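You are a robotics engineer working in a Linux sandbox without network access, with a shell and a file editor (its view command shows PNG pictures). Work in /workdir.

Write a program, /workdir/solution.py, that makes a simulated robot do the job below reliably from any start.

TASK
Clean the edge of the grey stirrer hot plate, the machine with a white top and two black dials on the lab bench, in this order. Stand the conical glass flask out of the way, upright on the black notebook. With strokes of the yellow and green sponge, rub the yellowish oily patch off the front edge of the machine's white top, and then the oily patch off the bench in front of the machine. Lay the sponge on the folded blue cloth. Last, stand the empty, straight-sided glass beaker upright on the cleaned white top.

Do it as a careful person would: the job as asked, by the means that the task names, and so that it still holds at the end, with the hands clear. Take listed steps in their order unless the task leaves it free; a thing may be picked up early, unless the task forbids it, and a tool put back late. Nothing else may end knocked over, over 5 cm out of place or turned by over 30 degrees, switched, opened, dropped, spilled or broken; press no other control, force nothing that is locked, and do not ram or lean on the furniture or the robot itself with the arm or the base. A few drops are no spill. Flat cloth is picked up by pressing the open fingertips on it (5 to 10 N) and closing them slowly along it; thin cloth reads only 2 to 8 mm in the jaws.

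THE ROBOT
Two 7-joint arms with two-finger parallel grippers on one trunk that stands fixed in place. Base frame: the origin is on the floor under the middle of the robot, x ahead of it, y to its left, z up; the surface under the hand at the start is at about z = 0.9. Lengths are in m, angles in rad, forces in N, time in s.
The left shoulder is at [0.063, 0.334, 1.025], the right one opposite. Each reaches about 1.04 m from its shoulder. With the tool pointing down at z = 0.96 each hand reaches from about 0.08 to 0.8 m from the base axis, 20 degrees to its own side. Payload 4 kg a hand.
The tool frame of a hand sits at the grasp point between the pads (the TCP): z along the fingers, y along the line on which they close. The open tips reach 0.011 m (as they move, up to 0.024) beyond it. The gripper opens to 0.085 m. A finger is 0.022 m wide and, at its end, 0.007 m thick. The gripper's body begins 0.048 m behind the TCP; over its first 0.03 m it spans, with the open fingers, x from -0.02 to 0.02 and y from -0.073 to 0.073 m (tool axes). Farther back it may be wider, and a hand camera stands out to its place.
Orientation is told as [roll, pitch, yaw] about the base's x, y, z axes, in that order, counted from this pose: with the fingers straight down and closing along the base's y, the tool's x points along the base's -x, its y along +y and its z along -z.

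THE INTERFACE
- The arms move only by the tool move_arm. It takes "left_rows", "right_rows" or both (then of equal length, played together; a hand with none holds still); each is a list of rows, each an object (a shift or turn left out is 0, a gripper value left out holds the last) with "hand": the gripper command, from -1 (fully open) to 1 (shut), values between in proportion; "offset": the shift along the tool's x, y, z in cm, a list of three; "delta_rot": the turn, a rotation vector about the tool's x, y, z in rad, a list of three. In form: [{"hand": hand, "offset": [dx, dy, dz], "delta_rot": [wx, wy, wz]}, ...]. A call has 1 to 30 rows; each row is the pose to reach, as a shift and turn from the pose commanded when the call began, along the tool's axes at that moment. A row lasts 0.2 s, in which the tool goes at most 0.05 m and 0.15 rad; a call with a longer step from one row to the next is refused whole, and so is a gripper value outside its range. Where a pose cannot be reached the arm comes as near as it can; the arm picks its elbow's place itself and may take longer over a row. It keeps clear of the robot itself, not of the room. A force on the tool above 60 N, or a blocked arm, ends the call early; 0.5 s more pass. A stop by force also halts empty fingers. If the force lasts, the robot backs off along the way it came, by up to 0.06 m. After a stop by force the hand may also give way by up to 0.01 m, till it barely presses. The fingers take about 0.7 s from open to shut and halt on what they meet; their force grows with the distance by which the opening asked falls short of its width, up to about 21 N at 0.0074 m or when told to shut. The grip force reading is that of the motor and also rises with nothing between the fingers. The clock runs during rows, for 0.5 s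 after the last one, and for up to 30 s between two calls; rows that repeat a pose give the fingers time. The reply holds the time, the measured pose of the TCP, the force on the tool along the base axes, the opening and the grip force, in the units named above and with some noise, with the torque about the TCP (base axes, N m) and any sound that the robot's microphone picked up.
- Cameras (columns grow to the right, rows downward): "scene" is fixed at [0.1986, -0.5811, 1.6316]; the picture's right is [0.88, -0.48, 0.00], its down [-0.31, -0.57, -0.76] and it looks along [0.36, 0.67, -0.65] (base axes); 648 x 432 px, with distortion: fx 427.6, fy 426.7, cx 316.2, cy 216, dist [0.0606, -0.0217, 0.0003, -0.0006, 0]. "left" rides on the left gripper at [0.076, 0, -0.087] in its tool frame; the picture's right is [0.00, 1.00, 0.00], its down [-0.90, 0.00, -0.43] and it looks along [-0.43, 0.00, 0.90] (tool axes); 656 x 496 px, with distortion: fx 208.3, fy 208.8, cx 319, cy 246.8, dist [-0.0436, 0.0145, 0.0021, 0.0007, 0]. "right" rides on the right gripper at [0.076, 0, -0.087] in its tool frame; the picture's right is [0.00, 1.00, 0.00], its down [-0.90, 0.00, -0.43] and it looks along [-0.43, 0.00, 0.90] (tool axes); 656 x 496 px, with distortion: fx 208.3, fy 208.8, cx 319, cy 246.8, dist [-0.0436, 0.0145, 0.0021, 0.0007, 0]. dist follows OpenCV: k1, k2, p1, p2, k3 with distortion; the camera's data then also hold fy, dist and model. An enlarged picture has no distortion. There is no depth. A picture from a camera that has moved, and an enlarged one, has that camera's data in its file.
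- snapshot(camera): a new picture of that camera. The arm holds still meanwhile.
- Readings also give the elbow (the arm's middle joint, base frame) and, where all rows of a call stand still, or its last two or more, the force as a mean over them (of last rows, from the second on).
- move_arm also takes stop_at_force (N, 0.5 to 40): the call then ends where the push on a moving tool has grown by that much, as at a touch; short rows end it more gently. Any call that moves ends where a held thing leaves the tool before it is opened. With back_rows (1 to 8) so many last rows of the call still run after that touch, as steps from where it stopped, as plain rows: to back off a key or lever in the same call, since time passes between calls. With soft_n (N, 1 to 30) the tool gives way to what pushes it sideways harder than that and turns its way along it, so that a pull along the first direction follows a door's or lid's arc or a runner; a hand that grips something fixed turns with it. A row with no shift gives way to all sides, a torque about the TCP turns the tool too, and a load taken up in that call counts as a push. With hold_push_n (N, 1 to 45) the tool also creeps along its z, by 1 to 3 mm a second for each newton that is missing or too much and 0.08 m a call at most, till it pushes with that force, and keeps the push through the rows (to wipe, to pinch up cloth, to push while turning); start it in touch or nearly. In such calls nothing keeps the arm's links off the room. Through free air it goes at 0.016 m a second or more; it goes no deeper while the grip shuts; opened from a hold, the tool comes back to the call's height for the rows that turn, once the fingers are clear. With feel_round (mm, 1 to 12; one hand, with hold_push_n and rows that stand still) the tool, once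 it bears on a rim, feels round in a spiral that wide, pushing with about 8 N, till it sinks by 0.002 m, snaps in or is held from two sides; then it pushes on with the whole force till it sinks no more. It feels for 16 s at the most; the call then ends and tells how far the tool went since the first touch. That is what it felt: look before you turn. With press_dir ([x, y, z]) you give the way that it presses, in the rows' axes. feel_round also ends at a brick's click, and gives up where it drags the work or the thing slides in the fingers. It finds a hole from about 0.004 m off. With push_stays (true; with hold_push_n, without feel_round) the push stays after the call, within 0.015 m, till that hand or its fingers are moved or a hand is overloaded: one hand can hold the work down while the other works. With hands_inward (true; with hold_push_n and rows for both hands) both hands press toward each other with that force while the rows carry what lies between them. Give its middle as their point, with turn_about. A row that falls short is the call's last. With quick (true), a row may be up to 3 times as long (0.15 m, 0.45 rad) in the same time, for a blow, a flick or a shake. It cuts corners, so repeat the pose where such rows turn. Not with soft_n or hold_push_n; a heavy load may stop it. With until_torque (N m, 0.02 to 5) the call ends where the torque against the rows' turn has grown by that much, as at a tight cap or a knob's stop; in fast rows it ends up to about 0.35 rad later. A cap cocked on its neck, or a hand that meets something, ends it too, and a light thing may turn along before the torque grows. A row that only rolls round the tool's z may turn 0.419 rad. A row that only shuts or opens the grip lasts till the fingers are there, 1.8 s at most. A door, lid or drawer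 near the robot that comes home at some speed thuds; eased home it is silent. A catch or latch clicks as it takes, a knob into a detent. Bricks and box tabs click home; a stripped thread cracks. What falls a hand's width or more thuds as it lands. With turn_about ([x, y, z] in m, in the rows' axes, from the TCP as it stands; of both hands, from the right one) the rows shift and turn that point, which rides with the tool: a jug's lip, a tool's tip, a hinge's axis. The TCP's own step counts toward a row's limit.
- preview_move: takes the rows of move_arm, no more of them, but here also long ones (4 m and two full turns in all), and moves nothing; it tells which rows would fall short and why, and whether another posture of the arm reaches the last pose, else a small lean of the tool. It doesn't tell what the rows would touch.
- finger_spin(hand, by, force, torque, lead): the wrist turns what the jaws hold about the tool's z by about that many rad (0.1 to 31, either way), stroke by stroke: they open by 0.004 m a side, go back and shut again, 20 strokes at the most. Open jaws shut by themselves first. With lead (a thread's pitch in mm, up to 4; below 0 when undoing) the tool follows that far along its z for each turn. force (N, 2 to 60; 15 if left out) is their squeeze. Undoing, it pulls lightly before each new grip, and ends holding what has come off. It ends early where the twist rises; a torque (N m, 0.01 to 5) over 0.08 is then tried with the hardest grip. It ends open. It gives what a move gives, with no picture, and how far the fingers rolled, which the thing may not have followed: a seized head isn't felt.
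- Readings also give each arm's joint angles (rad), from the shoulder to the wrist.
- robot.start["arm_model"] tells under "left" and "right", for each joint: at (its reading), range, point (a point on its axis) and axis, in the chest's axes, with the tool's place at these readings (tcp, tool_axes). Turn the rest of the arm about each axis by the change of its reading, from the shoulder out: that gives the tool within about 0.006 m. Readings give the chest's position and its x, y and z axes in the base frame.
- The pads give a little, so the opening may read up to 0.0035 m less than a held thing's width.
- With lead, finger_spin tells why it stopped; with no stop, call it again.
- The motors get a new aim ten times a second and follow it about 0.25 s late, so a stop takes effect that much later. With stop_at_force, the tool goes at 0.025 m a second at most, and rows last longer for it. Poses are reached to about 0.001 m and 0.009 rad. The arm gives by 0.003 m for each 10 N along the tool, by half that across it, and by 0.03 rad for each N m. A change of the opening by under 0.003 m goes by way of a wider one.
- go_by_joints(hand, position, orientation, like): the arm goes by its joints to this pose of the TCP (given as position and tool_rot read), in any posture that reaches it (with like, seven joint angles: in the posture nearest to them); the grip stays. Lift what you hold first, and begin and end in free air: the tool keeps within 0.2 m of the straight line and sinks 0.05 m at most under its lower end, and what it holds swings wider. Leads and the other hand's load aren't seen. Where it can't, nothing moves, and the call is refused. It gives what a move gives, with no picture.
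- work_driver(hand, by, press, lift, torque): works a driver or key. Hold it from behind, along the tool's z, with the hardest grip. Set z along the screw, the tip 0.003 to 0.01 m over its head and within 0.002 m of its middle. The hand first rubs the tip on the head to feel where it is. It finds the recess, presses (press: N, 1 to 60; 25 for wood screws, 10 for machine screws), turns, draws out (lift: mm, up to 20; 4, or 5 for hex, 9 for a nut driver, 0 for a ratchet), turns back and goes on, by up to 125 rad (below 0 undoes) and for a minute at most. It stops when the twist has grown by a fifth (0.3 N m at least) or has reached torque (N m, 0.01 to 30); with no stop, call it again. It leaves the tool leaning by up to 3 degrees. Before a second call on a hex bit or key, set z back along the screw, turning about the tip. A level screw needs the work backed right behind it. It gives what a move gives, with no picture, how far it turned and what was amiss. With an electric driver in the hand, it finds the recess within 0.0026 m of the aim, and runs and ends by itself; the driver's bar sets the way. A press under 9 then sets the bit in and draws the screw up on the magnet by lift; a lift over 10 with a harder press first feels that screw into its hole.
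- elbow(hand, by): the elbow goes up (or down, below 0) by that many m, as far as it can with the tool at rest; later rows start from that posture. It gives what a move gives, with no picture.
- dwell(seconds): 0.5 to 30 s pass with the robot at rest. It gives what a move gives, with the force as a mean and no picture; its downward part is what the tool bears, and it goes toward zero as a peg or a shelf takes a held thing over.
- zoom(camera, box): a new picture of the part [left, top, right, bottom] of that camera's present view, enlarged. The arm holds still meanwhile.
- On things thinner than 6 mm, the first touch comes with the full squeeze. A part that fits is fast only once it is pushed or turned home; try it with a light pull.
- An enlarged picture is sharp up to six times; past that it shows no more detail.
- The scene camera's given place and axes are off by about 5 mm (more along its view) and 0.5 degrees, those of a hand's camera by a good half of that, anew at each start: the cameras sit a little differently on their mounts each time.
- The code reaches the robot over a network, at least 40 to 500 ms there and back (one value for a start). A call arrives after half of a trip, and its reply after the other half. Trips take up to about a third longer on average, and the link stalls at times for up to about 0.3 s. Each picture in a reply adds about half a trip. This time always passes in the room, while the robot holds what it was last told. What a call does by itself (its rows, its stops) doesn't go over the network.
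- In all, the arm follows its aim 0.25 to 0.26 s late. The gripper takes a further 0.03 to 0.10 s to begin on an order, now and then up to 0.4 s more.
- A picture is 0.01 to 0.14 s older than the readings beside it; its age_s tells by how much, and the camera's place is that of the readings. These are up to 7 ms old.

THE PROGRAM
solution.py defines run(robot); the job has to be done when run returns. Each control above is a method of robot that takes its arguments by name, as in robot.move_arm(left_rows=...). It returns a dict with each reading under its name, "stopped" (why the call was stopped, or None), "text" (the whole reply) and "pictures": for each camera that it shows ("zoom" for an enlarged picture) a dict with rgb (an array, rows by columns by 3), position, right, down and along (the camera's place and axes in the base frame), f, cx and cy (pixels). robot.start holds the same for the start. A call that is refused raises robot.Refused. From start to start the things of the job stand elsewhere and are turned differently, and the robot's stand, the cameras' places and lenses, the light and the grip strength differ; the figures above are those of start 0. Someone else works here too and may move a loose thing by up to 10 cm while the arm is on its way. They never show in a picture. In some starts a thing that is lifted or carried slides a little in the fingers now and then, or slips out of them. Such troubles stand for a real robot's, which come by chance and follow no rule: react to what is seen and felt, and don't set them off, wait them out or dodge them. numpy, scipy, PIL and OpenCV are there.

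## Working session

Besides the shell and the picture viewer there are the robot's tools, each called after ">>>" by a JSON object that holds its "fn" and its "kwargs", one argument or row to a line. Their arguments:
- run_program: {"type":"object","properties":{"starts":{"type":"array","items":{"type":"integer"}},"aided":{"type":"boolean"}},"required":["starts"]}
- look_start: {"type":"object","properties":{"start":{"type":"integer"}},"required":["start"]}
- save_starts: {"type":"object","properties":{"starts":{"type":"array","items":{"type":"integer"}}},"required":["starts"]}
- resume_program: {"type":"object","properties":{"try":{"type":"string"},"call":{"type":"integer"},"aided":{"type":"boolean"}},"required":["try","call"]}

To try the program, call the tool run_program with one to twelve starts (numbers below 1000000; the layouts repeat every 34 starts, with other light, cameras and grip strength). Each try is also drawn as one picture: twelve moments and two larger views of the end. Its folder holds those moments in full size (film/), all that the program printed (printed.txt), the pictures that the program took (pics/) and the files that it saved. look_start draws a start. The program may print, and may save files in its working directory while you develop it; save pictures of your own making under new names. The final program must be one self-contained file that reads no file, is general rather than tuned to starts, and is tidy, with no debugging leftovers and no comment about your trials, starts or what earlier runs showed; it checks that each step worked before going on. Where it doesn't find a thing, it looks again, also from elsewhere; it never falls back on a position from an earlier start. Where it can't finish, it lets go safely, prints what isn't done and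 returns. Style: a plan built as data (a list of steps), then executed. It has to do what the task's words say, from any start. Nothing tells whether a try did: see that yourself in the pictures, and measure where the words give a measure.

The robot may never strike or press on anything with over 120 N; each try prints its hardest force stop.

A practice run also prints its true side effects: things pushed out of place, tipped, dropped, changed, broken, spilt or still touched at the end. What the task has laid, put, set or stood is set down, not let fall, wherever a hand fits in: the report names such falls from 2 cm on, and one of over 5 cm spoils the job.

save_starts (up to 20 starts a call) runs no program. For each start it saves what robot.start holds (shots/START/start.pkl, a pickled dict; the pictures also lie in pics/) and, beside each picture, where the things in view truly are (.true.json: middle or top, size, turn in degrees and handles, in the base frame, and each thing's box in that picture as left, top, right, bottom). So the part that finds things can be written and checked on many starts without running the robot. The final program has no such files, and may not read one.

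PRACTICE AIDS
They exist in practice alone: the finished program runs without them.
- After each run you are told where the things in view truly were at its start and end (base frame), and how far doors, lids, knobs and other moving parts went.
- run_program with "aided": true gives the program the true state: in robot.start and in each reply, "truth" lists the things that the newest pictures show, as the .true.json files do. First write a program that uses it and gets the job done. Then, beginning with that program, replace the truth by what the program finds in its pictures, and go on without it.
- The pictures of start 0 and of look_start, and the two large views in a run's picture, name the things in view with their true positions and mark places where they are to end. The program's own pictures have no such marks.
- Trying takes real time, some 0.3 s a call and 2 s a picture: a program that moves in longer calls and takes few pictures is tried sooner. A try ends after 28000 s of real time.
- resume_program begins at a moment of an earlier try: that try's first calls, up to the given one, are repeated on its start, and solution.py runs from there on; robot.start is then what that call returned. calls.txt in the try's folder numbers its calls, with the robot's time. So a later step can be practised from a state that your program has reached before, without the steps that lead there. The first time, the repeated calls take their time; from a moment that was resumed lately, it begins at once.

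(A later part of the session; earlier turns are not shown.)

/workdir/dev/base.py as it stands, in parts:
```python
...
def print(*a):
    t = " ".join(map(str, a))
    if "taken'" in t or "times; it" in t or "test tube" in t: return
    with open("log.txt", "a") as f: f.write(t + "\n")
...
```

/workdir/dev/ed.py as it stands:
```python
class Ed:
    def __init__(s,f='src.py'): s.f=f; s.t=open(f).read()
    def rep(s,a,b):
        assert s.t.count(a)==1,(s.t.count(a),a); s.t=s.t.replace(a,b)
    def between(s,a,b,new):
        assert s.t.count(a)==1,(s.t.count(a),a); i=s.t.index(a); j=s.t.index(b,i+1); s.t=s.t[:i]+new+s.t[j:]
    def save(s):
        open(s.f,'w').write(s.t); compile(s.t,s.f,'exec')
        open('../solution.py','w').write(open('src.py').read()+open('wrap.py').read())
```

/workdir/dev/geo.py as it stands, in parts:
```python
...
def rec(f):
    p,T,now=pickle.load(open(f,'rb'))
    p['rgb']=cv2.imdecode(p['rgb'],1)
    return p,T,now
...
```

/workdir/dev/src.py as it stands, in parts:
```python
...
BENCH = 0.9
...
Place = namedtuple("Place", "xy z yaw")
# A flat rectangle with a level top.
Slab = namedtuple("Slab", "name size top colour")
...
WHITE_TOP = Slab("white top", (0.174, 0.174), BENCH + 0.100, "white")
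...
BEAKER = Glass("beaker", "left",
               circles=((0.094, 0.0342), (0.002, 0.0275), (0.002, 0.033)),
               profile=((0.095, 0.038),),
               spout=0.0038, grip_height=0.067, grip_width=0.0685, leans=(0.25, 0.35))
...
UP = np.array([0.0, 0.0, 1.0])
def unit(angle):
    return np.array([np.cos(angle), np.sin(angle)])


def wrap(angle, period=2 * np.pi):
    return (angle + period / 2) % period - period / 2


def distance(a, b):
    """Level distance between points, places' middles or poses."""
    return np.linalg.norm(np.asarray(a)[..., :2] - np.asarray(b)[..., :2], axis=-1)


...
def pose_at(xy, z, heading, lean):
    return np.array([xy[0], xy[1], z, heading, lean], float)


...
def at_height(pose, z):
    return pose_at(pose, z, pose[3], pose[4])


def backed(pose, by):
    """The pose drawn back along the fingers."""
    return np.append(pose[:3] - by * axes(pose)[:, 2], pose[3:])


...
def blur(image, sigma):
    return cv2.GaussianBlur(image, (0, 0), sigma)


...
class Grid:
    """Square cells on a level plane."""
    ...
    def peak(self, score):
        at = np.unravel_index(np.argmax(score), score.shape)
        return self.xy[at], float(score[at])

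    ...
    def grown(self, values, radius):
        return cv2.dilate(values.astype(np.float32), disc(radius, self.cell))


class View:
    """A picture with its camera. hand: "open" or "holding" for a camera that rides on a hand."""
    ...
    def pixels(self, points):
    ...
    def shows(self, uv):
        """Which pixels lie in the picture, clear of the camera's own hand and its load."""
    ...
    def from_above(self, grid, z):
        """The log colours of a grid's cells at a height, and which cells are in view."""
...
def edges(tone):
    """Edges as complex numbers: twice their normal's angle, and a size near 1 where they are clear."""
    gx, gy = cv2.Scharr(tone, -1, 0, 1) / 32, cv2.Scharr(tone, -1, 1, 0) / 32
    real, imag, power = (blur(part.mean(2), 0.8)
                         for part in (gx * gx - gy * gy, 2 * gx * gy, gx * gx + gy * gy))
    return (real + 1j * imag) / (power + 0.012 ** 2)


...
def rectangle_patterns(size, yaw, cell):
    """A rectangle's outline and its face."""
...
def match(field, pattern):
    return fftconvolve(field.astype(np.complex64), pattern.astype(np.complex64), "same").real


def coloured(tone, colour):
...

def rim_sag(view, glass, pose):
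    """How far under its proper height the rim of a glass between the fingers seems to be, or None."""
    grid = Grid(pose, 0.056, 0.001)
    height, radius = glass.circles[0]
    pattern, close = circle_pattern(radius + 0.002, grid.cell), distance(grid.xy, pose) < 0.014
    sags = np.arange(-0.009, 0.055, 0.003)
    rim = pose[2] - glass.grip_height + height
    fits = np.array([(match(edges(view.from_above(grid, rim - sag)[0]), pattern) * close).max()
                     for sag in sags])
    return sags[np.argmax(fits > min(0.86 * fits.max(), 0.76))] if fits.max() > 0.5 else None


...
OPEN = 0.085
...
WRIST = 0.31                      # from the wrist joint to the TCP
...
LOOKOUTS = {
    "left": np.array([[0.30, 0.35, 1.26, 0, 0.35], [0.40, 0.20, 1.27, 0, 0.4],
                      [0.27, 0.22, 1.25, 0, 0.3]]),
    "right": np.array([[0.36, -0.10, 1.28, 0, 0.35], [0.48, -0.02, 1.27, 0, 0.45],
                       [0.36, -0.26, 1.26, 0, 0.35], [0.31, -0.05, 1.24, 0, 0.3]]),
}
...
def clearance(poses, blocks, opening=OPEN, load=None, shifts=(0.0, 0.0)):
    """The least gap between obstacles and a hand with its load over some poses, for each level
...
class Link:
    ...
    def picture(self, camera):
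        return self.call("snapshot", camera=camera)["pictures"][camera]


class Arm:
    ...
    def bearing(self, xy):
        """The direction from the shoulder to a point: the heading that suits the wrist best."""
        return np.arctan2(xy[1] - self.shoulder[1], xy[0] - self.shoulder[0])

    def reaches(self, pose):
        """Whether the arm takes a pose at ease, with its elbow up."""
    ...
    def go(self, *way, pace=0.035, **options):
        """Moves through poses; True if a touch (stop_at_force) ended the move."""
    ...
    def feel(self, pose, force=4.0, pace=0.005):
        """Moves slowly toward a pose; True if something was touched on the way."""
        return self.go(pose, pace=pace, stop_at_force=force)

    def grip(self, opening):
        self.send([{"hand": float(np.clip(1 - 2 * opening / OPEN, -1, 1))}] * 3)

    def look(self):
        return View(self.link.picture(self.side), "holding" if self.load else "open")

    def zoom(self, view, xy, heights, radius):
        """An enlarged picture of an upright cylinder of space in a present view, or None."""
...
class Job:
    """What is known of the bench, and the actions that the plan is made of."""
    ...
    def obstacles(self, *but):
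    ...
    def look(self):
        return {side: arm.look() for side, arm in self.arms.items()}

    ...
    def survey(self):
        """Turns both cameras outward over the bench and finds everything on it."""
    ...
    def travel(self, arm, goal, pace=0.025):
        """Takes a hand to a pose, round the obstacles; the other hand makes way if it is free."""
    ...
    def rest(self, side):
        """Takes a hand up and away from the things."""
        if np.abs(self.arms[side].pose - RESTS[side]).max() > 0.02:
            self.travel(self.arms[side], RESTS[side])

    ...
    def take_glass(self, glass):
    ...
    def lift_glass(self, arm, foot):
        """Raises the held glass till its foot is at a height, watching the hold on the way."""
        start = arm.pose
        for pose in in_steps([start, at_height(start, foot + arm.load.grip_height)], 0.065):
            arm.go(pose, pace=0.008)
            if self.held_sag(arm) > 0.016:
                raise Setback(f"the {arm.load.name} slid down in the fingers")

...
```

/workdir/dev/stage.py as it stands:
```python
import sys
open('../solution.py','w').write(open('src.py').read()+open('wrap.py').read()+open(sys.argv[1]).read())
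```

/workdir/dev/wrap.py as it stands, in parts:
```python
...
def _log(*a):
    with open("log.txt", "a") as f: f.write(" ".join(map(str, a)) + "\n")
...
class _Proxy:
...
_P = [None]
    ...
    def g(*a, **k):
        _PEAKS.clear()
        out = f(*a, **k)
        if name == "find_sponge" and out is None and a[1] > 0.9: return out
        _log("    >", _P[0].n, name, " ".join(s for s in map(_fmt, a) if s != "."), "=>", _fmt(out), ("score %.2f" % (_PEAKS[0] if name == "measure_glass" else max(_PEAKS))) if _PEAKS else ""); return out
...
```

```bash
cd /workdir/dev; cp src.py src_018.py; cat > p3.py <<'E'
from ed import Ed
e=Ed()
e.rep('''# A flat rectangle with a level top.''','''# The same for a glass on its side; yaw is the way that its mouth points.
Lying = namedtuple("Lying", "xy z yaw")
# A flat rectangle with a level top.''')
e.rep('''def rim_sag(view''','''def lying_guesses(views, glass, before):
    """Yields where the outline of a straight glass on its side shows best near its former place."""
    grid, (length, radius) = Grid(before.xy, 0.3, 0.0025), glass.circles[0]
    layers = [view.from_above(grid, BENCH + radius) for view in views]
    fields = [edges(tone) * seen for tone, seen in layers]
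    in_view = sum(1.0 * seen for _, seen in layers)
    yaws, votes = np.arange(0, np.pi, 0.1), []
    for yaw in yaws:
        outline, _ = rectangle_patterns((length, 2 * radius), yaw, grid.cell)
        fit = sum(grid.grown(match(field, outline), view.slack) for field, view in zip(fields, views))
        votes.append(blur(fit / (match(in_view, np.abs(outline)) + 0.7), 1.0))
    green = np.any([coloured(tone, "green") & seen for tone, seen in layers], 0)
    vote = np.max(votes, 0) * ~green
    for _ in range(3):
        xy, _ = grid.peak(vote)
        yield Lying(xy, BENCH, yaws[np.argmax(votes, 0).flat[np.argmax(vote)]])
        vote[distance(grid.xy, xy) < 0.03] = 0


def lying_curves(eye, glass, xy, yaw):
    """The curves along which a straight glass on its side shows edges: its circles and its flanks."""
    length, radius = glass.circles[0]
    middle = np.append(xy, BENCH + radius)
    frame = np.array([[*unit(yaw), 0], [*unit(yaw + np.pi / 2), 0], UP])
    sight, run = frame[1:] @ (eye - middle) @ [1, 1j], np.linspace(0, 1, 40)
    curves = [(height + 0 * run, r * np.exp(2j * np.pi * run)) for height, r in glass.circles]
    for side in (1, -1):
        angle = np.angle(sight) + side * np.arccos(min(radius / abs(sight), 1))
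        curves.append((length * run, radius * np.exp(1j * angle) + 0 * run))
    return middle + np.array([np.column_stack([h - length / 2, c.real, c.imag]) for h, c in curves]) @ frame


def measure_lying(view, glass, near):
    """The exact place of a straight glass on its side in an enlarged picture, or None."""
    scale = min(np.linalg.norm(view.eye - [*near.xy, near.z]) / view.picture["f"] / 0.0008, 1)
    small = cv2.resize(view.picture["rgb"], None, fx=scale, fy=scale, interpolation=cv2.INTER_AREA)
    field = edges(np.log(small + np.float32(15)))

    def fit(xy, yaw, step):
        shifts = Grid((0, 0), 5 * step, step)
        moves = np.pad(shifts.xy, ((0, 0), (0, 0), (0, 1)))[:, :, None, None]
        uv = view.pixels(lying_curves(view.eye, glass, xy, yaw) + moves)
        way, uv = np.diff(uv, axis=-2) @ [1j, 1], (uv[..., 1:, :] + uv[..., :-1, :]) / 2
        u, v = np.moveaxis(np.clip(uv * scale, 0, np.subtract(field.shape[::-1], 1)).astype(int), -1, 0)
        along = -(field[v, u] * np.exp(-2j * np.angle(way))).real * view.shows(uv)
        shift, score = shifts.peak(along.mean((2, 3)))
        return score, Lying(xy + shift, near.z, yaw)

    ends = []
    for place in (near, near._replace(yaw=near.yaw + np.pi)):
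        for step in (0.003, 0.0007):
            score, place = max((fit(place.xy, place.yaw + 18 * step * k, step) for k in range(-4, 5)),
                               key=lambda found: found[0])
        ends.append((score, place))
    score, place = max(ends, key=lambda found: found[0])
    DEBUG[:] = ends
    return place if score > 0.45 else None


DEBUG = []


def rim_sag(view''')
e.save()
E
python3 p3.py; cat > l1.py <<'E'
from geo import *; import src as S, time
fs=sorted(glob.glob('../runs/017_start4/x_*left.pkl'))
for f in fs[1:]:
    p,T,n=rec(f); v=S.View(p,'open'); t=time.time()
    G=list(S.lying_guesses([v],S.BEAKER,S.Place(np.array([0.34,0.2]),0.9,0)))
    print([(g.xy.round(3).tolist(),round(np.degrees(g.yaw))) for g in G],round(time.time()-t,1))
    z=rec(glob.glob('../runs/017_start4/x_%03d_*'%(int(f.split('/')[-1][2:5])+1))[0])[0]; t=time.time()
    S.measure_lying(S.View(z,'open',v.cast),S.BEAKER,S.Lying(np.array([0.308,0.29]),0.9,1.6))
    print('   ',[(round(s,2),g.xy.round(3).tolist(),round(np.degrees(g.yaw))) for s,g in S.DEBUG],round(time.time()-t,1))
E
python3 l1.py
```

```text
[([0.265, 0.382], 92), ([0.268, -0.062], 92), ([0.43, 0.325], 0)] 0.2
    [(0.76, [0.302, 0.291], 96), (0.77, [0.302, 0.294], 275)] 0.1
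[([0.305, 0.3], 92), ([0.278, 0.105], 92), ([0.41, 0.452], 86)] 0.1
    [(0.64, [0.301, 0.29], 97), (0.55, [0.3, 0.292], 277)] 0.1
[([0.303, 0.29], 92), ([0.26, 0.285], 92), ([0.62, -0.062], 92)] 0.1
    [(0.82, [0.301, 0.292], 96), (0.74, [0.301, 0.294], 276)] 0.1
[([0.262, 0.315], 92), ([0.415, 0.452], 86), ([0.265, -0.062], 92)] 0.1
    [(0.69, [0.302, 0.292], 97), (0.67, [0.303, 0.295], 276)] 0.1
[([0.27, 0.31], 92), ([0.575, 0.148], 92), ([0.432, 0.328], 0)] 0.1
    [(0.73, [0.304, 0.293], 96), (0.71, [0.303, 0.296], 277)] 0.1
[([0.303, 0.292], 97), ([0.335, 0.408], 92), ([0.41, 0.328], 86)] 0.1
    [(0.85, [0.3, 0.292], 97), (0.73, [0.3, 0.295], 277)] 0.1
```

```bash
cd /workdir/dev; cat > s2.py <<'E'

def _topple(job, seed):
    """Test fixture: leaves the beaker on its side in front of the machine."""
    rng = np.random.default_rng(seed); arm = job.arms["left"]; top = job.places[WHITE_TOP].xy
    job.take_glass(BEAKER); job.lift_glass(arm, BENCH + 0.03)
    for _ in range(500):
        heading, lean = rng.uniform(-2.4, 1.9), rng.choice([-0.7, 1.2])
        xy = top + (rng.uniform(-0.285, -0.23), rng.uniform(-0.06, 0.2))
        mouth = heading + (0 if lean < 0 else np.pi)
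        pose = pose_at(xy, 0.985, heading, lean)
        if arm.reaches(pose) and arm.reaches(backed(pose, 0.1)) and backed(pose, 0.41)[1] < 0.44 and clearance([at_height(pose, 0.965), backed(pose, 0.1), pose_at(xy + 0.03 * unit(mouth), *pose[2:])], job.obstacles(), load=BEAKER) > 0.012 and xy[0] - 0.03 * np.cos(mouth) > top[0] - 0.3: break
    _log("staged mouth", np.degrees(wrap(mouth)), xy)
    job.travel(arm, at_height(pose, 1.01)); arm.feel(at_height(pose, 0.955), 2.0, 0.0025)
    arm.load = None; arm.grip(OPEN); arm.go(backed(arm.pose, 0.1), pace=0.01); job.rest("left")
    return mouth

def run(robot):
    r = _P[0] = _Proxy(robot)
    job = Job(r); job.survey(); job.rest("right"); arm = job.arms["left"]
    mouth = _topple(job, int(robot.start["pictures"]["left"]["rgb"].sum()))
    job.look(); xy = np.array(r.truth["lab beaker"]["centre"][:2]); print(r.truth["lab beaker"], np.degrees(wrap(mouth)))
    job.places[BEAKER] = Place(xy, BENCH, 0)
    job.arms["right"].zoom(job.arms["right"].look(), xy, (0.9, 0.97), 0.075)
    hovers = [backed(pose_at(xy + 0.02 * unit(h), 0.935, arm.bearing(xy) + wrap(h - arm.bearing(xy)), -0.3), 0.1) for h in (mouth, mouth + np.pi)]
    for pose in (*LOOKOUTS["left"], pose_at(xy - 0.05 * unit(arm.bearing(xy)), 1.08, arm.bearing(xy), 0.25), *hovers):
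        if not arm.reaches(pose) or clearance([pose], job.obstacles()) < 0.01 or backed(pose, WRIST)[1] > 0.44: continue
        try:
            job.travel(arm, np.array(pose)); v = arm.look(); arm.zoom(v, xy, (0.9, 0.97), 0.075)
        except Setback as s: print(s)
E
python3 stage.py s2.py
```

```text
(no output)
```

>>> {"fn": "run_program", "kwargs": {
  "starts": [49,50,51,52,53,54],
  "aided": true
}}

```text
start 49: the program crashed; ended at 37 s after 23 calls; force stops 0; side effects: beaker is still touched; picture: runs/019_start49/film.png
truly, at the start (base frame, m): conical flask middle [0.608, 0.12, 1.072], turned 90.0 degrees; notebook middle [0.47, -0.26, 0.906], turned 90.0 degrees; sponge middle [0.485, -0.088, 0.916]; folded cleaning cloth middle [0.69, -0.11, 0.91], turned 90.0 degrees; lab beaker middle [0.34, 0.296, 0.947], turned 90.0 degrees; plate top [0.628, 0.12, 1.0], turned -90.0 degrees; stirrer plate heat dial middle [0.471, 0.165, 0.95], turned to 270.0 degrees (shut 270.0, open 0.0); lab balance side door middle [0.568, 0.289, 1.091], slid to 0.0 (shut 0.0, open 0.108); stirrer plate stir dial middle [0.471, 0.075, 0.95], turned to 0.0 degrees (shut 0.0, open 180.0); lab balance tare button middle [0.423, 0.328, 0.951], slid to -0.0 (shut 0.0, open 0.002); stirring rod middle [0.318, -0.3, 0.903], turned -87.0 degrees; stirrer plate middle [0.613, 0.12, 0.95], turned -90.0 degrees; balance pan middle [0.568, 0.39, 0.993], turned 90.0 degrees; measuring cylinder middle [0.668, -0.27, 1.025], turned -90.0 degrees; lab balance middle [0.543, 0.39, 1.055], turned -90.0 degrees
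truly, at the end (base frame, m): conical flask middle [0.608, 0.12, 1.072], turned 90.0 degrees; notebook middle [0.47, -0.26, 0.906], turned 90.0 degrees; sponge middle [0.485, -0.088, 0.916]; folded cleaning cloth middle [0.69, -0.11, 0.91], turned 90.0 degrees; lab beaker middle [0.346, 0.25, 0.989], turned 114.0 degrees; plate top [0.628, 0.12, 1.0], turned -90.0 degrees; lab balance tare button middle [0.423, 0.328, 0.951], slid to -0.0 (shut 0.0, open 0.002); stirrer plate heat dial middle [0.471, 0.165, 0.95], turned to 270.0 degrees (shut 270.0, open 0.0); stirrer plate stir dial middle [0.471, 0.075, 0.95], turned to 0.0 degrees (shut 0.0, open 180.0); lab balance side door middle [0.568, 0.289, 1.091], slid to 0.0 (shut 0.0, open 0.108); balance pan middle [0.568, 0.39, 0.993], turned 90.0 degrees; lab balance middle [0.543, 0.39, 1.055], turned -90.0 degrees; stirrer plate middle [0.613, 0.12, 0.95], turned -90.0 degrees; stirring rod middle [0.318, -0.3, 0.903], turned -87.0 degrees; measuring cylinder middle [0.668, -0.27, 1.025], turned -90.0 degrees
truly, parts that move: stirrer plate heat dial turns from 270 (shut) to 0 (open) degrees: 270 at the start, 270 to 270 on the way, 270 at the end; lab balance side door slides from 0 (shut) to 108 (open) mm: 0 at the start, 0 to 0 on the way, 0 at the end; stirrer plate stir dial turns from 0 (shut) to 180 (open) degrees: 0 at the start, 0 to 0 on the way, 0 at the end; lab balance tare button slides from 0 (shut) to 2 (open) mm: -0 at the start, -0 to -0 on the way, -0 at the end
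Traceback (most recent call last):
  File "solution.py", line 540, in call
    reply = getattr(self.robot, control)(**arguments)
  File "solution.py", line 1334, in call
    r = getattr(self.r, name)(**kw); self.n += 1; self.note(name, kw, r); return r
Refused: it found no way there; nothing moved

The above exception was the direct cause of the following exception:

Traceback (most recent call last):
  File "solution.py", line 1391, in run
    mouth = _topple(job, int(robot.start["pictures"]["left"]["rgb"].sum()))
  File "solution.py", line 1384, in _topple
    job.travel(arm, at_height(pose, 1.01)); arm.feel(at_height(pose, 0.955), 2.0, 0.0025)
    ~~~~~~~~~~^^^^^^^^^^^^^^^^^^^^^^^^^^^^
  File "solution.py", line 807, in travel
    arm.swing(pose)
    ~~~~~~~~~^^^^^^
  File "solution.py", line 625, in swing
    stopped = self.link.call("go_by_joints", hand=self.side, position=pose[:3].tolist(),
              ~~~~~~~~~~~~~~^^^^^^^^^^^^^^^^^^^^^^^^^^^^^^^^^^^^^^^^^^^^^^^^^^^^^^^^^^^^
  File "solution.py", line 542, in call
    raise Setback(f"{control} was refused: {refusal}") from refusal
<run_path>.Setback: go_by_joints was refused: it found no way there; nothing moved

start 50: the program ran to its end; ended at 99 s after 61 calls; force stops 0; side effects: beaker tipped; picture: runs/019_start50/film.png
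truly, at the start (base frame, m): conical flask middle [0.561, 0.051, 1.072], turned 123.0 degrees; notebook middle [0.42, -0.31, 0.906], turned 90.0 degrees; sponge middle [0.299, -0.067, 0.916]; folded cleaning cloth middle [0.64, -0.16, 0.91], turned 90.0 degrees; lab beaker middle [0.29, 0.246, 0.947], turned 90.0 degrees; plate top [0.578, 0.07, 1.0], turned -90.0 degrees; lab balance side door middle [0.518, 0.239, 1.091], slid to 0.0 (shut 0.0, open 0.108); stirrer plate heat dial middle [0.421, 0.115, 0.95], turned to 270.0 degrees (shut 270.0, open 0.0); lab balance tare button middle [0.373, 0.278, 0.951], slid to -0.0 (shut 0.0, open 0.002); stirrer plate stir dial middle [0.421, 0.025, 0.95], turned to 0.0 degrees (shut 0.0, open 180.0); balance pan middle [0.518, 0.34, 0.993], turned 90.0 degrees; lab balance middle [0.493, 0.34, 1.055], turned -90.0 degrees; stirrer plate middle [0.563, 0.07, 0.95], turned -90.0 degrees; stirring rod middle [0.268, -0.35, 0.903], turned -87.0 degrees; measuring cylinder middle [0.618, -0.32, 1.025], turned -90.0 degrees
truly, at the end (base frame, m): conical flask middle [0.561, 0.051, 1.072], turned 123.0 degrees; notebook middle [0.42, -0.31, 0.906], turned 90.0 degrees; sponge middle [0.299, -0.067, 0.916]; folded cleaning cloth middle [0.64, -0.16, 0.91], turned 90.0 degrees; lab beaker middle [0.321, 0.117, 0.933], turned -14.0 degrees; plate top [0.578, 0.07, 1.0], turned -90.0 degrees; stirrer plate heat dial middle [0.421, 0.115, 0.95], turned to 270.0 degrees (shut 270.0, open 0.0); stirrer plate stir dial middle [0.421, 0.025, 0.95], turned to 0.0 degrees (shut 0.0, open 180.0); lab balance tare button middle [0.373, 0.278, 0.951], slid to -0.0 (shut 0.0, open 0.002); stirrer plate middle [0.563, 0.07, 0.95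], turned -90.0 degrees; lab balance side door middle [0.518, 0.239, 1.091], slid to 0.0 (shut 0.0, open 0.108); balance pan middle [0.518, 0.34, 0.993], turned 90.0 degrees; lab balance middle [0.493, 0.34, 1.055], turned -90.0 degrees; measuring cylinder middle [0.618, -0.32, 1.025], turned -90.0 degrees; stirring rod middle [0.268, -0.35, 0.903], turned -87.0 degrees; test tube middle [0.817, -0.271, 1.299], turned 158.0 degrees
truly, parts that move: lab balance side door slides from 0 (shut) to 108 (open) mm: 0 at the start, 0 to 0 on the way, 0 at the end; stirrer plate heat dial turns from 270 (shut) to 0 (open) degrees: 270 at the start, 270 to 270 on the way, 270 at the end; lab balance tare button slides from 0 (shut) to 2 (open) mm: -0 at the start, -0 to -0 on the way, -0 at the end; stirrer plate stir dial turns from 0 (shut) to 180 (open) degrees: 0 at the start, 0 to 0 on the way, 0 at the end
{'name': 'lab beaker', 'centre': [0.321, 0.117, 0.933], 'size': [0.075, 0.071, 0.095], 'yaw': -14.0, 'tilt': 89, 'foot_top_z': [0.885, 0.982]} -111.76290610879518

start 51: the program ran to its end; ended at 105 s after 71 calls; force stops 0; side effects: beaker tipped; picture: runs/019_start51/film.png
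truly, at the start (base frame, m): conical flask middle [0.599, 0.13, 1.072], turned 162.0 degrees; notebook middle [0.43, -0.263, 0.906], turned -173.0 degrees; sponge middle [0.46, -0.078, 0.916]; folded cleaning cloth middle [0.69, -0.11, 0.91], turned 90.0 degrees; lab beaker middle [0.362, 0.226, 0.947], turned -17.0 degrees; plate top [0.628, 0.12, 1.0], turned -90.0 degrees; lab balance side door middle [0.568, 0.289, 1.091], slid to 0.0 (shut 0.0, open 0.108); stirrer plate heat dial middle [0.471, 0.165, 0.95], turned to 270.0 degrees (shut 270.0, open 0.0); stirrer plate stir dial middle [0.471, 0.075, 0.95], turned to 0.0 degrees (shut 0.0, open 180.0); lab balance tare button middle [0.423, 0.328, 0.951], slid to -0.0 (shut 0.0, open 0.002); stirring rod middle [0.318, -0.3, 0.903], turned -87.0 degrees; balance pan middle [0.568, 0.39, 0.993], turned 90.0 degrees; stirrer plate middle [0.613, 0.12, 0.95], turned -90.0 degrees; lab balance middle [0.543, 0.39, 1.055], turned -90.0 degrees; measuring cylinder middle [0.668, -0.27, 1.025], turned -90.0 degrees
truly, at the end (base frame, m): conical flask middle [0.599, 0.13, 1.072], turned 162.0 degrees; notebook middle [0.43, -0.263, 0.906], turned -173.0 degrees; sponge middle [0.46, -0.078, 0.916]; folded cleaning cloth middle [0.69, -0.11, 0.91], turned 90.0 degrees; lab beaker middle [0.315, 0.188, 0.936], turned -25.0 degrees; plate top [0.628, 0.12, 1.0], turned -90.0 degrees; lab balance tare button middle [0.423, 0.328, 0.951], slid to -0.0 (shut 0.0, open 0.002); stirrer plate heat dial middle [0.471, 0.165, 0.95], turned to 270.0 degrees (shut 270.0, open 0.0); stirrer plate stir dial middle [0.471, 0.075, 0.95], turned to 0.0 degrees (shut 0.0, open 180.0); lab balance side door middle [0.568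, 0.289, 1.091], slid to 0.0 (shut 0.0, open 0.108); balance pan middle [0.568, 0.39, 0.993], turned 90.0 degrees; lab balance middle [0.543, 0.39, 1.055], turned -90.0 degrees; stirrer plate middle [0.613, 0.12, 0.95], turned -90.0 degrees; stirring rod middle [0.318, -0.3, 0.903], turned -87.0 degrees; measuring cylinder middle [0.668, -0.27, 1.025], turned -90.0 degrees
truly, parts that move: lab balance side door slides from 0 (shut) to 108 (open) mm: 0 at the start, 0 to 0 on the way, 0 at the end; stirrer plate heat dial turns from 270 (shut) to 0 (open) degrees: 270 at the start, 270 to 270 on the way, 270 at the end; stirrer plate stir dial turns from 0 (shut) to 180 (open) degrees: 0 at the start, 0 to 0 on the way, 0 at the end; lab balance tare button slides from 0 (shut) to 2 (open) mm: -0 at the start, -0 to -0 on the way, -0 at the end; top lab bench drawer slides from 0 (shut) to 525 (open) mm: 0 at the start, 0 to 0 on the way, 0 at the end
{'name': 'lab beaker', 'centre': [0.315, 0.188, 0.936], 'size': [0.075, 0.071, 0.095], 'yaw': -25.0, 'tilt': 90, 'foot_top_z': [0.884, 0.987]} -108.0465587209681

start 52: the program ran to its end; ended at 92 s after 70 calls; force stops 0; side effects: beaker tipped; picture: runs/019_start52/film.png
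truly, at the start (base frame, m): conical flask middle [0.566, 0.116, 1.072], turned -170.0 degrees; notebook middle [0.406, -0.246, 0.906], turned 2.0 degrees; sponge middle [0.346, -0.018, 0.916]; folded cleaning cloth middle [0.64, -0.11, 0.91], turned 90.0 degrees; lab beaker middle [0.323, 0.222, 0.947], turned -59.0 degrees; lab balance side door middle [0.518, 0.289, 1.091], slid to 0.0 (shut 0.0, open 0.108); stirrer plate heat dial middle [0.421, 0.165, 0.95], turned to 270.0 degrees (shut 270.0, open 0.0); lab balance tare button middle [0.373, 0.328, 0.951], slid to -0.0 (shut 0.0, open 0.002); stirrer plate stir dial middle [0.421, 0.075, 0.95], turned to 0.0 degrees (shut 0.0, open 180.0); balance pan middle [0.518, 0.39, 0.993], turned 90.0 degrees; lab balance middle [0.493, 0.39, 1.055], turned -90.0 degrees; stirring rod middle [0.268, -0.3, 0.903], turned -87.0 degrees; stirrer plate middle [0.563, 0.12, 0.95], turned -90.0 degrees; measuring cylinder middle [0.618, -0.27, 1.025], turned -90.0 degrees
truly, at the end (base frame, m): conical flask middle [0.566, 0.116, 1.072], turned -170.0 degrees; notebook middle [0.406, -0.246, 0.906], turned 2.0 degrees; sponge middle [0.346, -0.018, 0.916]; folded cleaning cloth middle [0.64, -0.11, 0.91], turned 90.0 degrees; lab beaker middle [0.321, 0.149, 0.933], turned -23.0 degrees; plate top [0.578, 0.12, 1.0], turned -90.0 degrees; stirrer plate stir dial middle [0.421, 0.075, 0.95], turned to 0.0 degrees (shut 0.0, open 180.0); stirrer plate heat dial middle [0.421, 0.165, 0.95], turned to 270.0 degrees (shut 270.0, open 0.0); lab balance tare button middle [0.373, 0.328, 0.951], slid to -0.0 (shut 0.0, open 0.002); stirrer plate middle [0.563, 0.12, 0.95], turned -90.0 degrees; lab balance side door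 middle [0.518, 0.289, 1.091], slid to 0.0 (shut 0.0, open 0.108); balance pan middle [0.518, 0.39, 0.993], turned 90.0 degrees; top lab bench drawer middle [0.517, 0.241, 0.776], slid to 0.0 (shut 0.0, open 0.525); measuring cylinder middle [0.618, -0.27, 1.025], turned -90.0 degrees; lab balance middle [0.493, 0.39, 1.055], turned -90.0 degrees; stirring rod middle [0.268, -0.3, 0.903], turned -87.0 degrees
truly, parts that move: lab balance side door slides from 0 (shut) to 108 (open) mm: 0 at the start, 0 to 0 on the way, 0 at the end; stirrer plate heat dial turns from 270 (shut) to 0 (open) degrees: 270 at the start, 270 to 270 on the way, 270 at the end; lab balance tare button slides from 0 (shut) to 2 (open) mm: -0 at the start, -0 to -0 on the way, -0 at the end; stirrer plate stir dial turns from 0 (shut) to 180 (open) degrees: 0 at the start, 0 to 0 on the way, 0 at the end; top lab bench drawer slides from 0 (shut) to 525 (open) mm: 0 at the start, 0 to 0 on the way, 0 at the end; second lab bench drawer slides from 0 (shut) to 525 (open) mm: 0 at the start, 0 to 0 on the way, 0 at the end
{'name': 'lab beaker', 'centre': [0.321, 0.149, 0.933], 'size': [0.075, 0.071, 0.095], 'yaw': -23.0, 'tilt': 89, 'foot_top_z': [0.885, 0.982]} -117.11078418606014

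start 53: the program ran to its end; ended at 115 s after 69 calls; force stops 0; side effects: beaker tipped; picture: runs/019_start53/film.png
truly, at the start (base frame, m): conical flask middle [0.596, 0.109, 1.072], turned -94.0 degrees; notebook middle [0.485, -0.261, 0.906], turned 173.0 degrees; sponge middle [0.375, -0.028, 0.916]; folded cleaning cloth middle [0.76, -0.113, 0.91], turned 103.0 degrees; lab beaker middle [0.338, 0.219, 0.947], turned 1.0 degrees; lab balance side door middle [0.568, 0.289, 1.091], slid to 0.0 (shut 0.0, open 0.108); stirrer plate heat dial middle [0.471, 0.165, 0.95], turned to 270.0 degrees (shut 270.0, open 0.0); stirrer plate stir dial middle [0.471, 0.075, 0.95], turned to 0.0 degrees (shut 0.0, open 180.0); lab balance tare button middle [0.423, 0.328, 0.951], slid to -0.0 (shut 0.0, open 0.002); stirring rod middle [0.318, -0.3, 0.903], turned -87.0 degrees; stirrer plate middle [0.613, 0.12, 0.95], turned -90.0 degrees; balance pan middle [0.568, 0.39, 0.993], turned 90.0 degrees; measuring cylinder middle [0.668, -0.27, 1.025], turned -90.0 degrees; lab balance middle [0.543, 0.39, 1.055], turned -90.0 degrees
truly, at the end (base frame, m): conical flask middle [0.596, 0.109, 1.072], turned -94.0 degrees; notebook middle [0.485, -0.261, 0.906], turned 173.0 degrees; sponge middle [0.375, -0.028, 0.916]; folded cleaning cloth middle [0.76, -0.113, 0.91], turned 103.0 degrees; lab beaker middle [0.358, 0.139, 0.933], turned 120.0 degrees; stirrer plate heat dial middle [0.471, 0.165, 0.95], turned to 270.0 degrees (shut 270.0, open 0.0); stirrer plate stir dial middle [0.471, 0.075, 0.95], turned to 0.0 degrees (shut 0.0, open 180.0); lab balance tare button middle [0.423, 0.328, 0.951], slid to -0.0 (shut 0.0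, open 0.002); lab balance side door middle [0.568, 0.289, 1.091], slid to 0.0 (shut 0.0, open 0.108); stirrer plate middle [0.613, 0.12, 0.95], turned -90.0 degrees; balance pan middle [0.568, 0.39, 0.993], turned 90.0 degrees; lab balance middle [0.543, 0.39, 1.055], turned -90.0 degrees; top lab bench drawer middle [0.567, 0.241, 0.776], slid to 0.0 (shut 0.0, open 0.525); stirring rod middle [0.318, -0.3, 0.903], turned -87.0 degrees; measuring cylinder middle [0.668, -0.27, 1.025], turned -90.0 degrees; second lab bench drawer middle [0.567, 0.241, 0.621], slid to 0.0 (shut 0.0, open 0.525)
truly, parts that move: lab balance side door slides from 0 (shut) to 108 (open) mm: 0 at the start, 0 to 0 on the way, 0 at the end; stirrer plate heat dial turns from 270 (shut) to 0 (open) degrees: 270 at the start, 270 to 270 on the way, 270 at the end; stirrer plate stir dial turns from 0 (shut) to 180 (open) degrees: 0 at the start, 0 to 0 on the way, 0 at the end; lab balance tare button slides from 0 (shut) to 2 (open) mm: -0 at the start, -0 to -0 on the way, -0 at the end; top lab bench drawer slides from 0 (shut) to 525 (open) mm: 0 at the start, 0 to 0 on the way, 0 at the end; second lab bench drawer slides from 0 (shut) to 525 (open) mm: 0 at the start, 0 to 0 on the way, 0 at the end
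{'name': 'lab beaker', 'centre': [0.358, 0.139, 0.933], 'size': [0.075, 0.071, 0.095], 'yaw': 120.0, 'tilt': 89, 'foot_top_z': [0.885, 0.982]} -150.09229228341167

start 54: the program ran to its end; ended at 94 s after 62 calls; force stops 0; side effects: beaker tipped; picture: runs/019_start54/film.png
truly, at the start (base frame, m): conical flask middle [0.551, 0.156, 1.072], turned -171.0 degrees; notebook middle [0.42, -0.21, 0.906], turned 90.0 degrees; sponge middle [0.299, -0.014, 0.916]; folded cleaning cloth middle [0.666, -0.055, 0.91], turned 96.0 degrees; lab beaker middle [0.347, 0.26, 0.947], turned 157.0 degrees; plate top [0.578, 0.17, 1.0], turned -90.0 degrees; stirrer plate heat dial middle [0.421, 0.215, 0.95], turned to 270.0 degrees (shut 270.0, open 0.0); lab balance side door middle [0.518, 0.339, 1.091], slid to 0.0 (shut 0.0, open 0.108); stirrer plate stir dial middle [0.421, 0.125, 0.95], turned to 0.0 degrees (shut 0.0, open 180.0); lab balance tare button middle [0.373, 0.378, 0.951], slid to -0.0 (shut 0.0, open 0.002); stirrer plate middle [0.562, 0.17, 0.95], turned -90.0 degrees; measuring cylinder middle [0.618, -0.22, 1.025], turned -90.0 degrees; stirring rod middle [0.268, -0.25, 0.903], turned -87.0 degrees; balance pan middle [0.518, 0.44, 0.993], turned 90.0 degrees; lab balance middle [0.493, 0.44, 1.055], turned -90.0 degrees
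truly, at the end (base frame, m): conical flask middle [0.551, 0.156, 1.072], turned -171.0 degrees; notebook middle [0.42, -0.21, 0.906], turned 90.0 degrees; sponge middle [0.299, -0.014, 0.916]; folded cleaning cloth middle [0.666, -0.055, 0.91], turned 96.0 degrees; lab beaker middle [0.361, 0.21, 0.935], turned 162.0 degrees; plate top [0.578, 0.17, 1.0], turned -90.0 degrees; stirrer plate stir dial middle [0.421, 0.125, 0.95], turned to 0.0 degrees (shut 0.0, open 180.0); stirrer plate heat dial middle [0.421, 0.215, 0.95], turned to 270.0 degrees (shut 270.0, open 0.0); lab balance tare button middle [0.373, 0.378, 0.951], slid to -0.0 (shut 0.0, open 0.002); stirrer plate middle [0.562, 0.17, 0.95], turned -90.0 degrees; lab balance side door middle [0.518, 0.339, 1.091], slid to 0.0 (shut 0.0, open 0.108); balance pan middle [0.518, 0.44, 0.993], turned 90.0 degrees; lab balance middle [0.493, 0.44, 1.055], turned -90.0 degrees; measuring cylinder middle [0.618, -0.22, 1.025], turned -90.0 degrees; stirring rod middle [0.268, -0.25, 0.903], turned -87.0 degrees; test tube rack middle [0.428, -0.44, 0.937], turned -90.0 degrees
truly, parts that move: stirrer plate heat dial turns from 270 (shut) to 0 (open) degrees: 270 at the start, 270 to 270 on the way, 270 at the end; lab balance side door slides from 0 (shut) to 108 (open) mm: 0 at the start, 0 to 0 on the way, 0 at the end; stirrer plate stir dial turns from 0 (shut) to 180 (open) degrees: 0 at the start, 0 to 0 on the way, 0 at the end; lab balance tare button slides from 0 (shut) to 2 (open) mm: -0 at the start, -0 to -0 on the way, -0 at the end
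{'name': 'lab beaker', 'centre': [0.361, 0.21, 0.935], 'size': [0.075, 0.071, 0.095], 'yaw': 162.0, 'tilt': 89, 'foot_top_z': [0.892, 0.977]} -112.76028338059783
```

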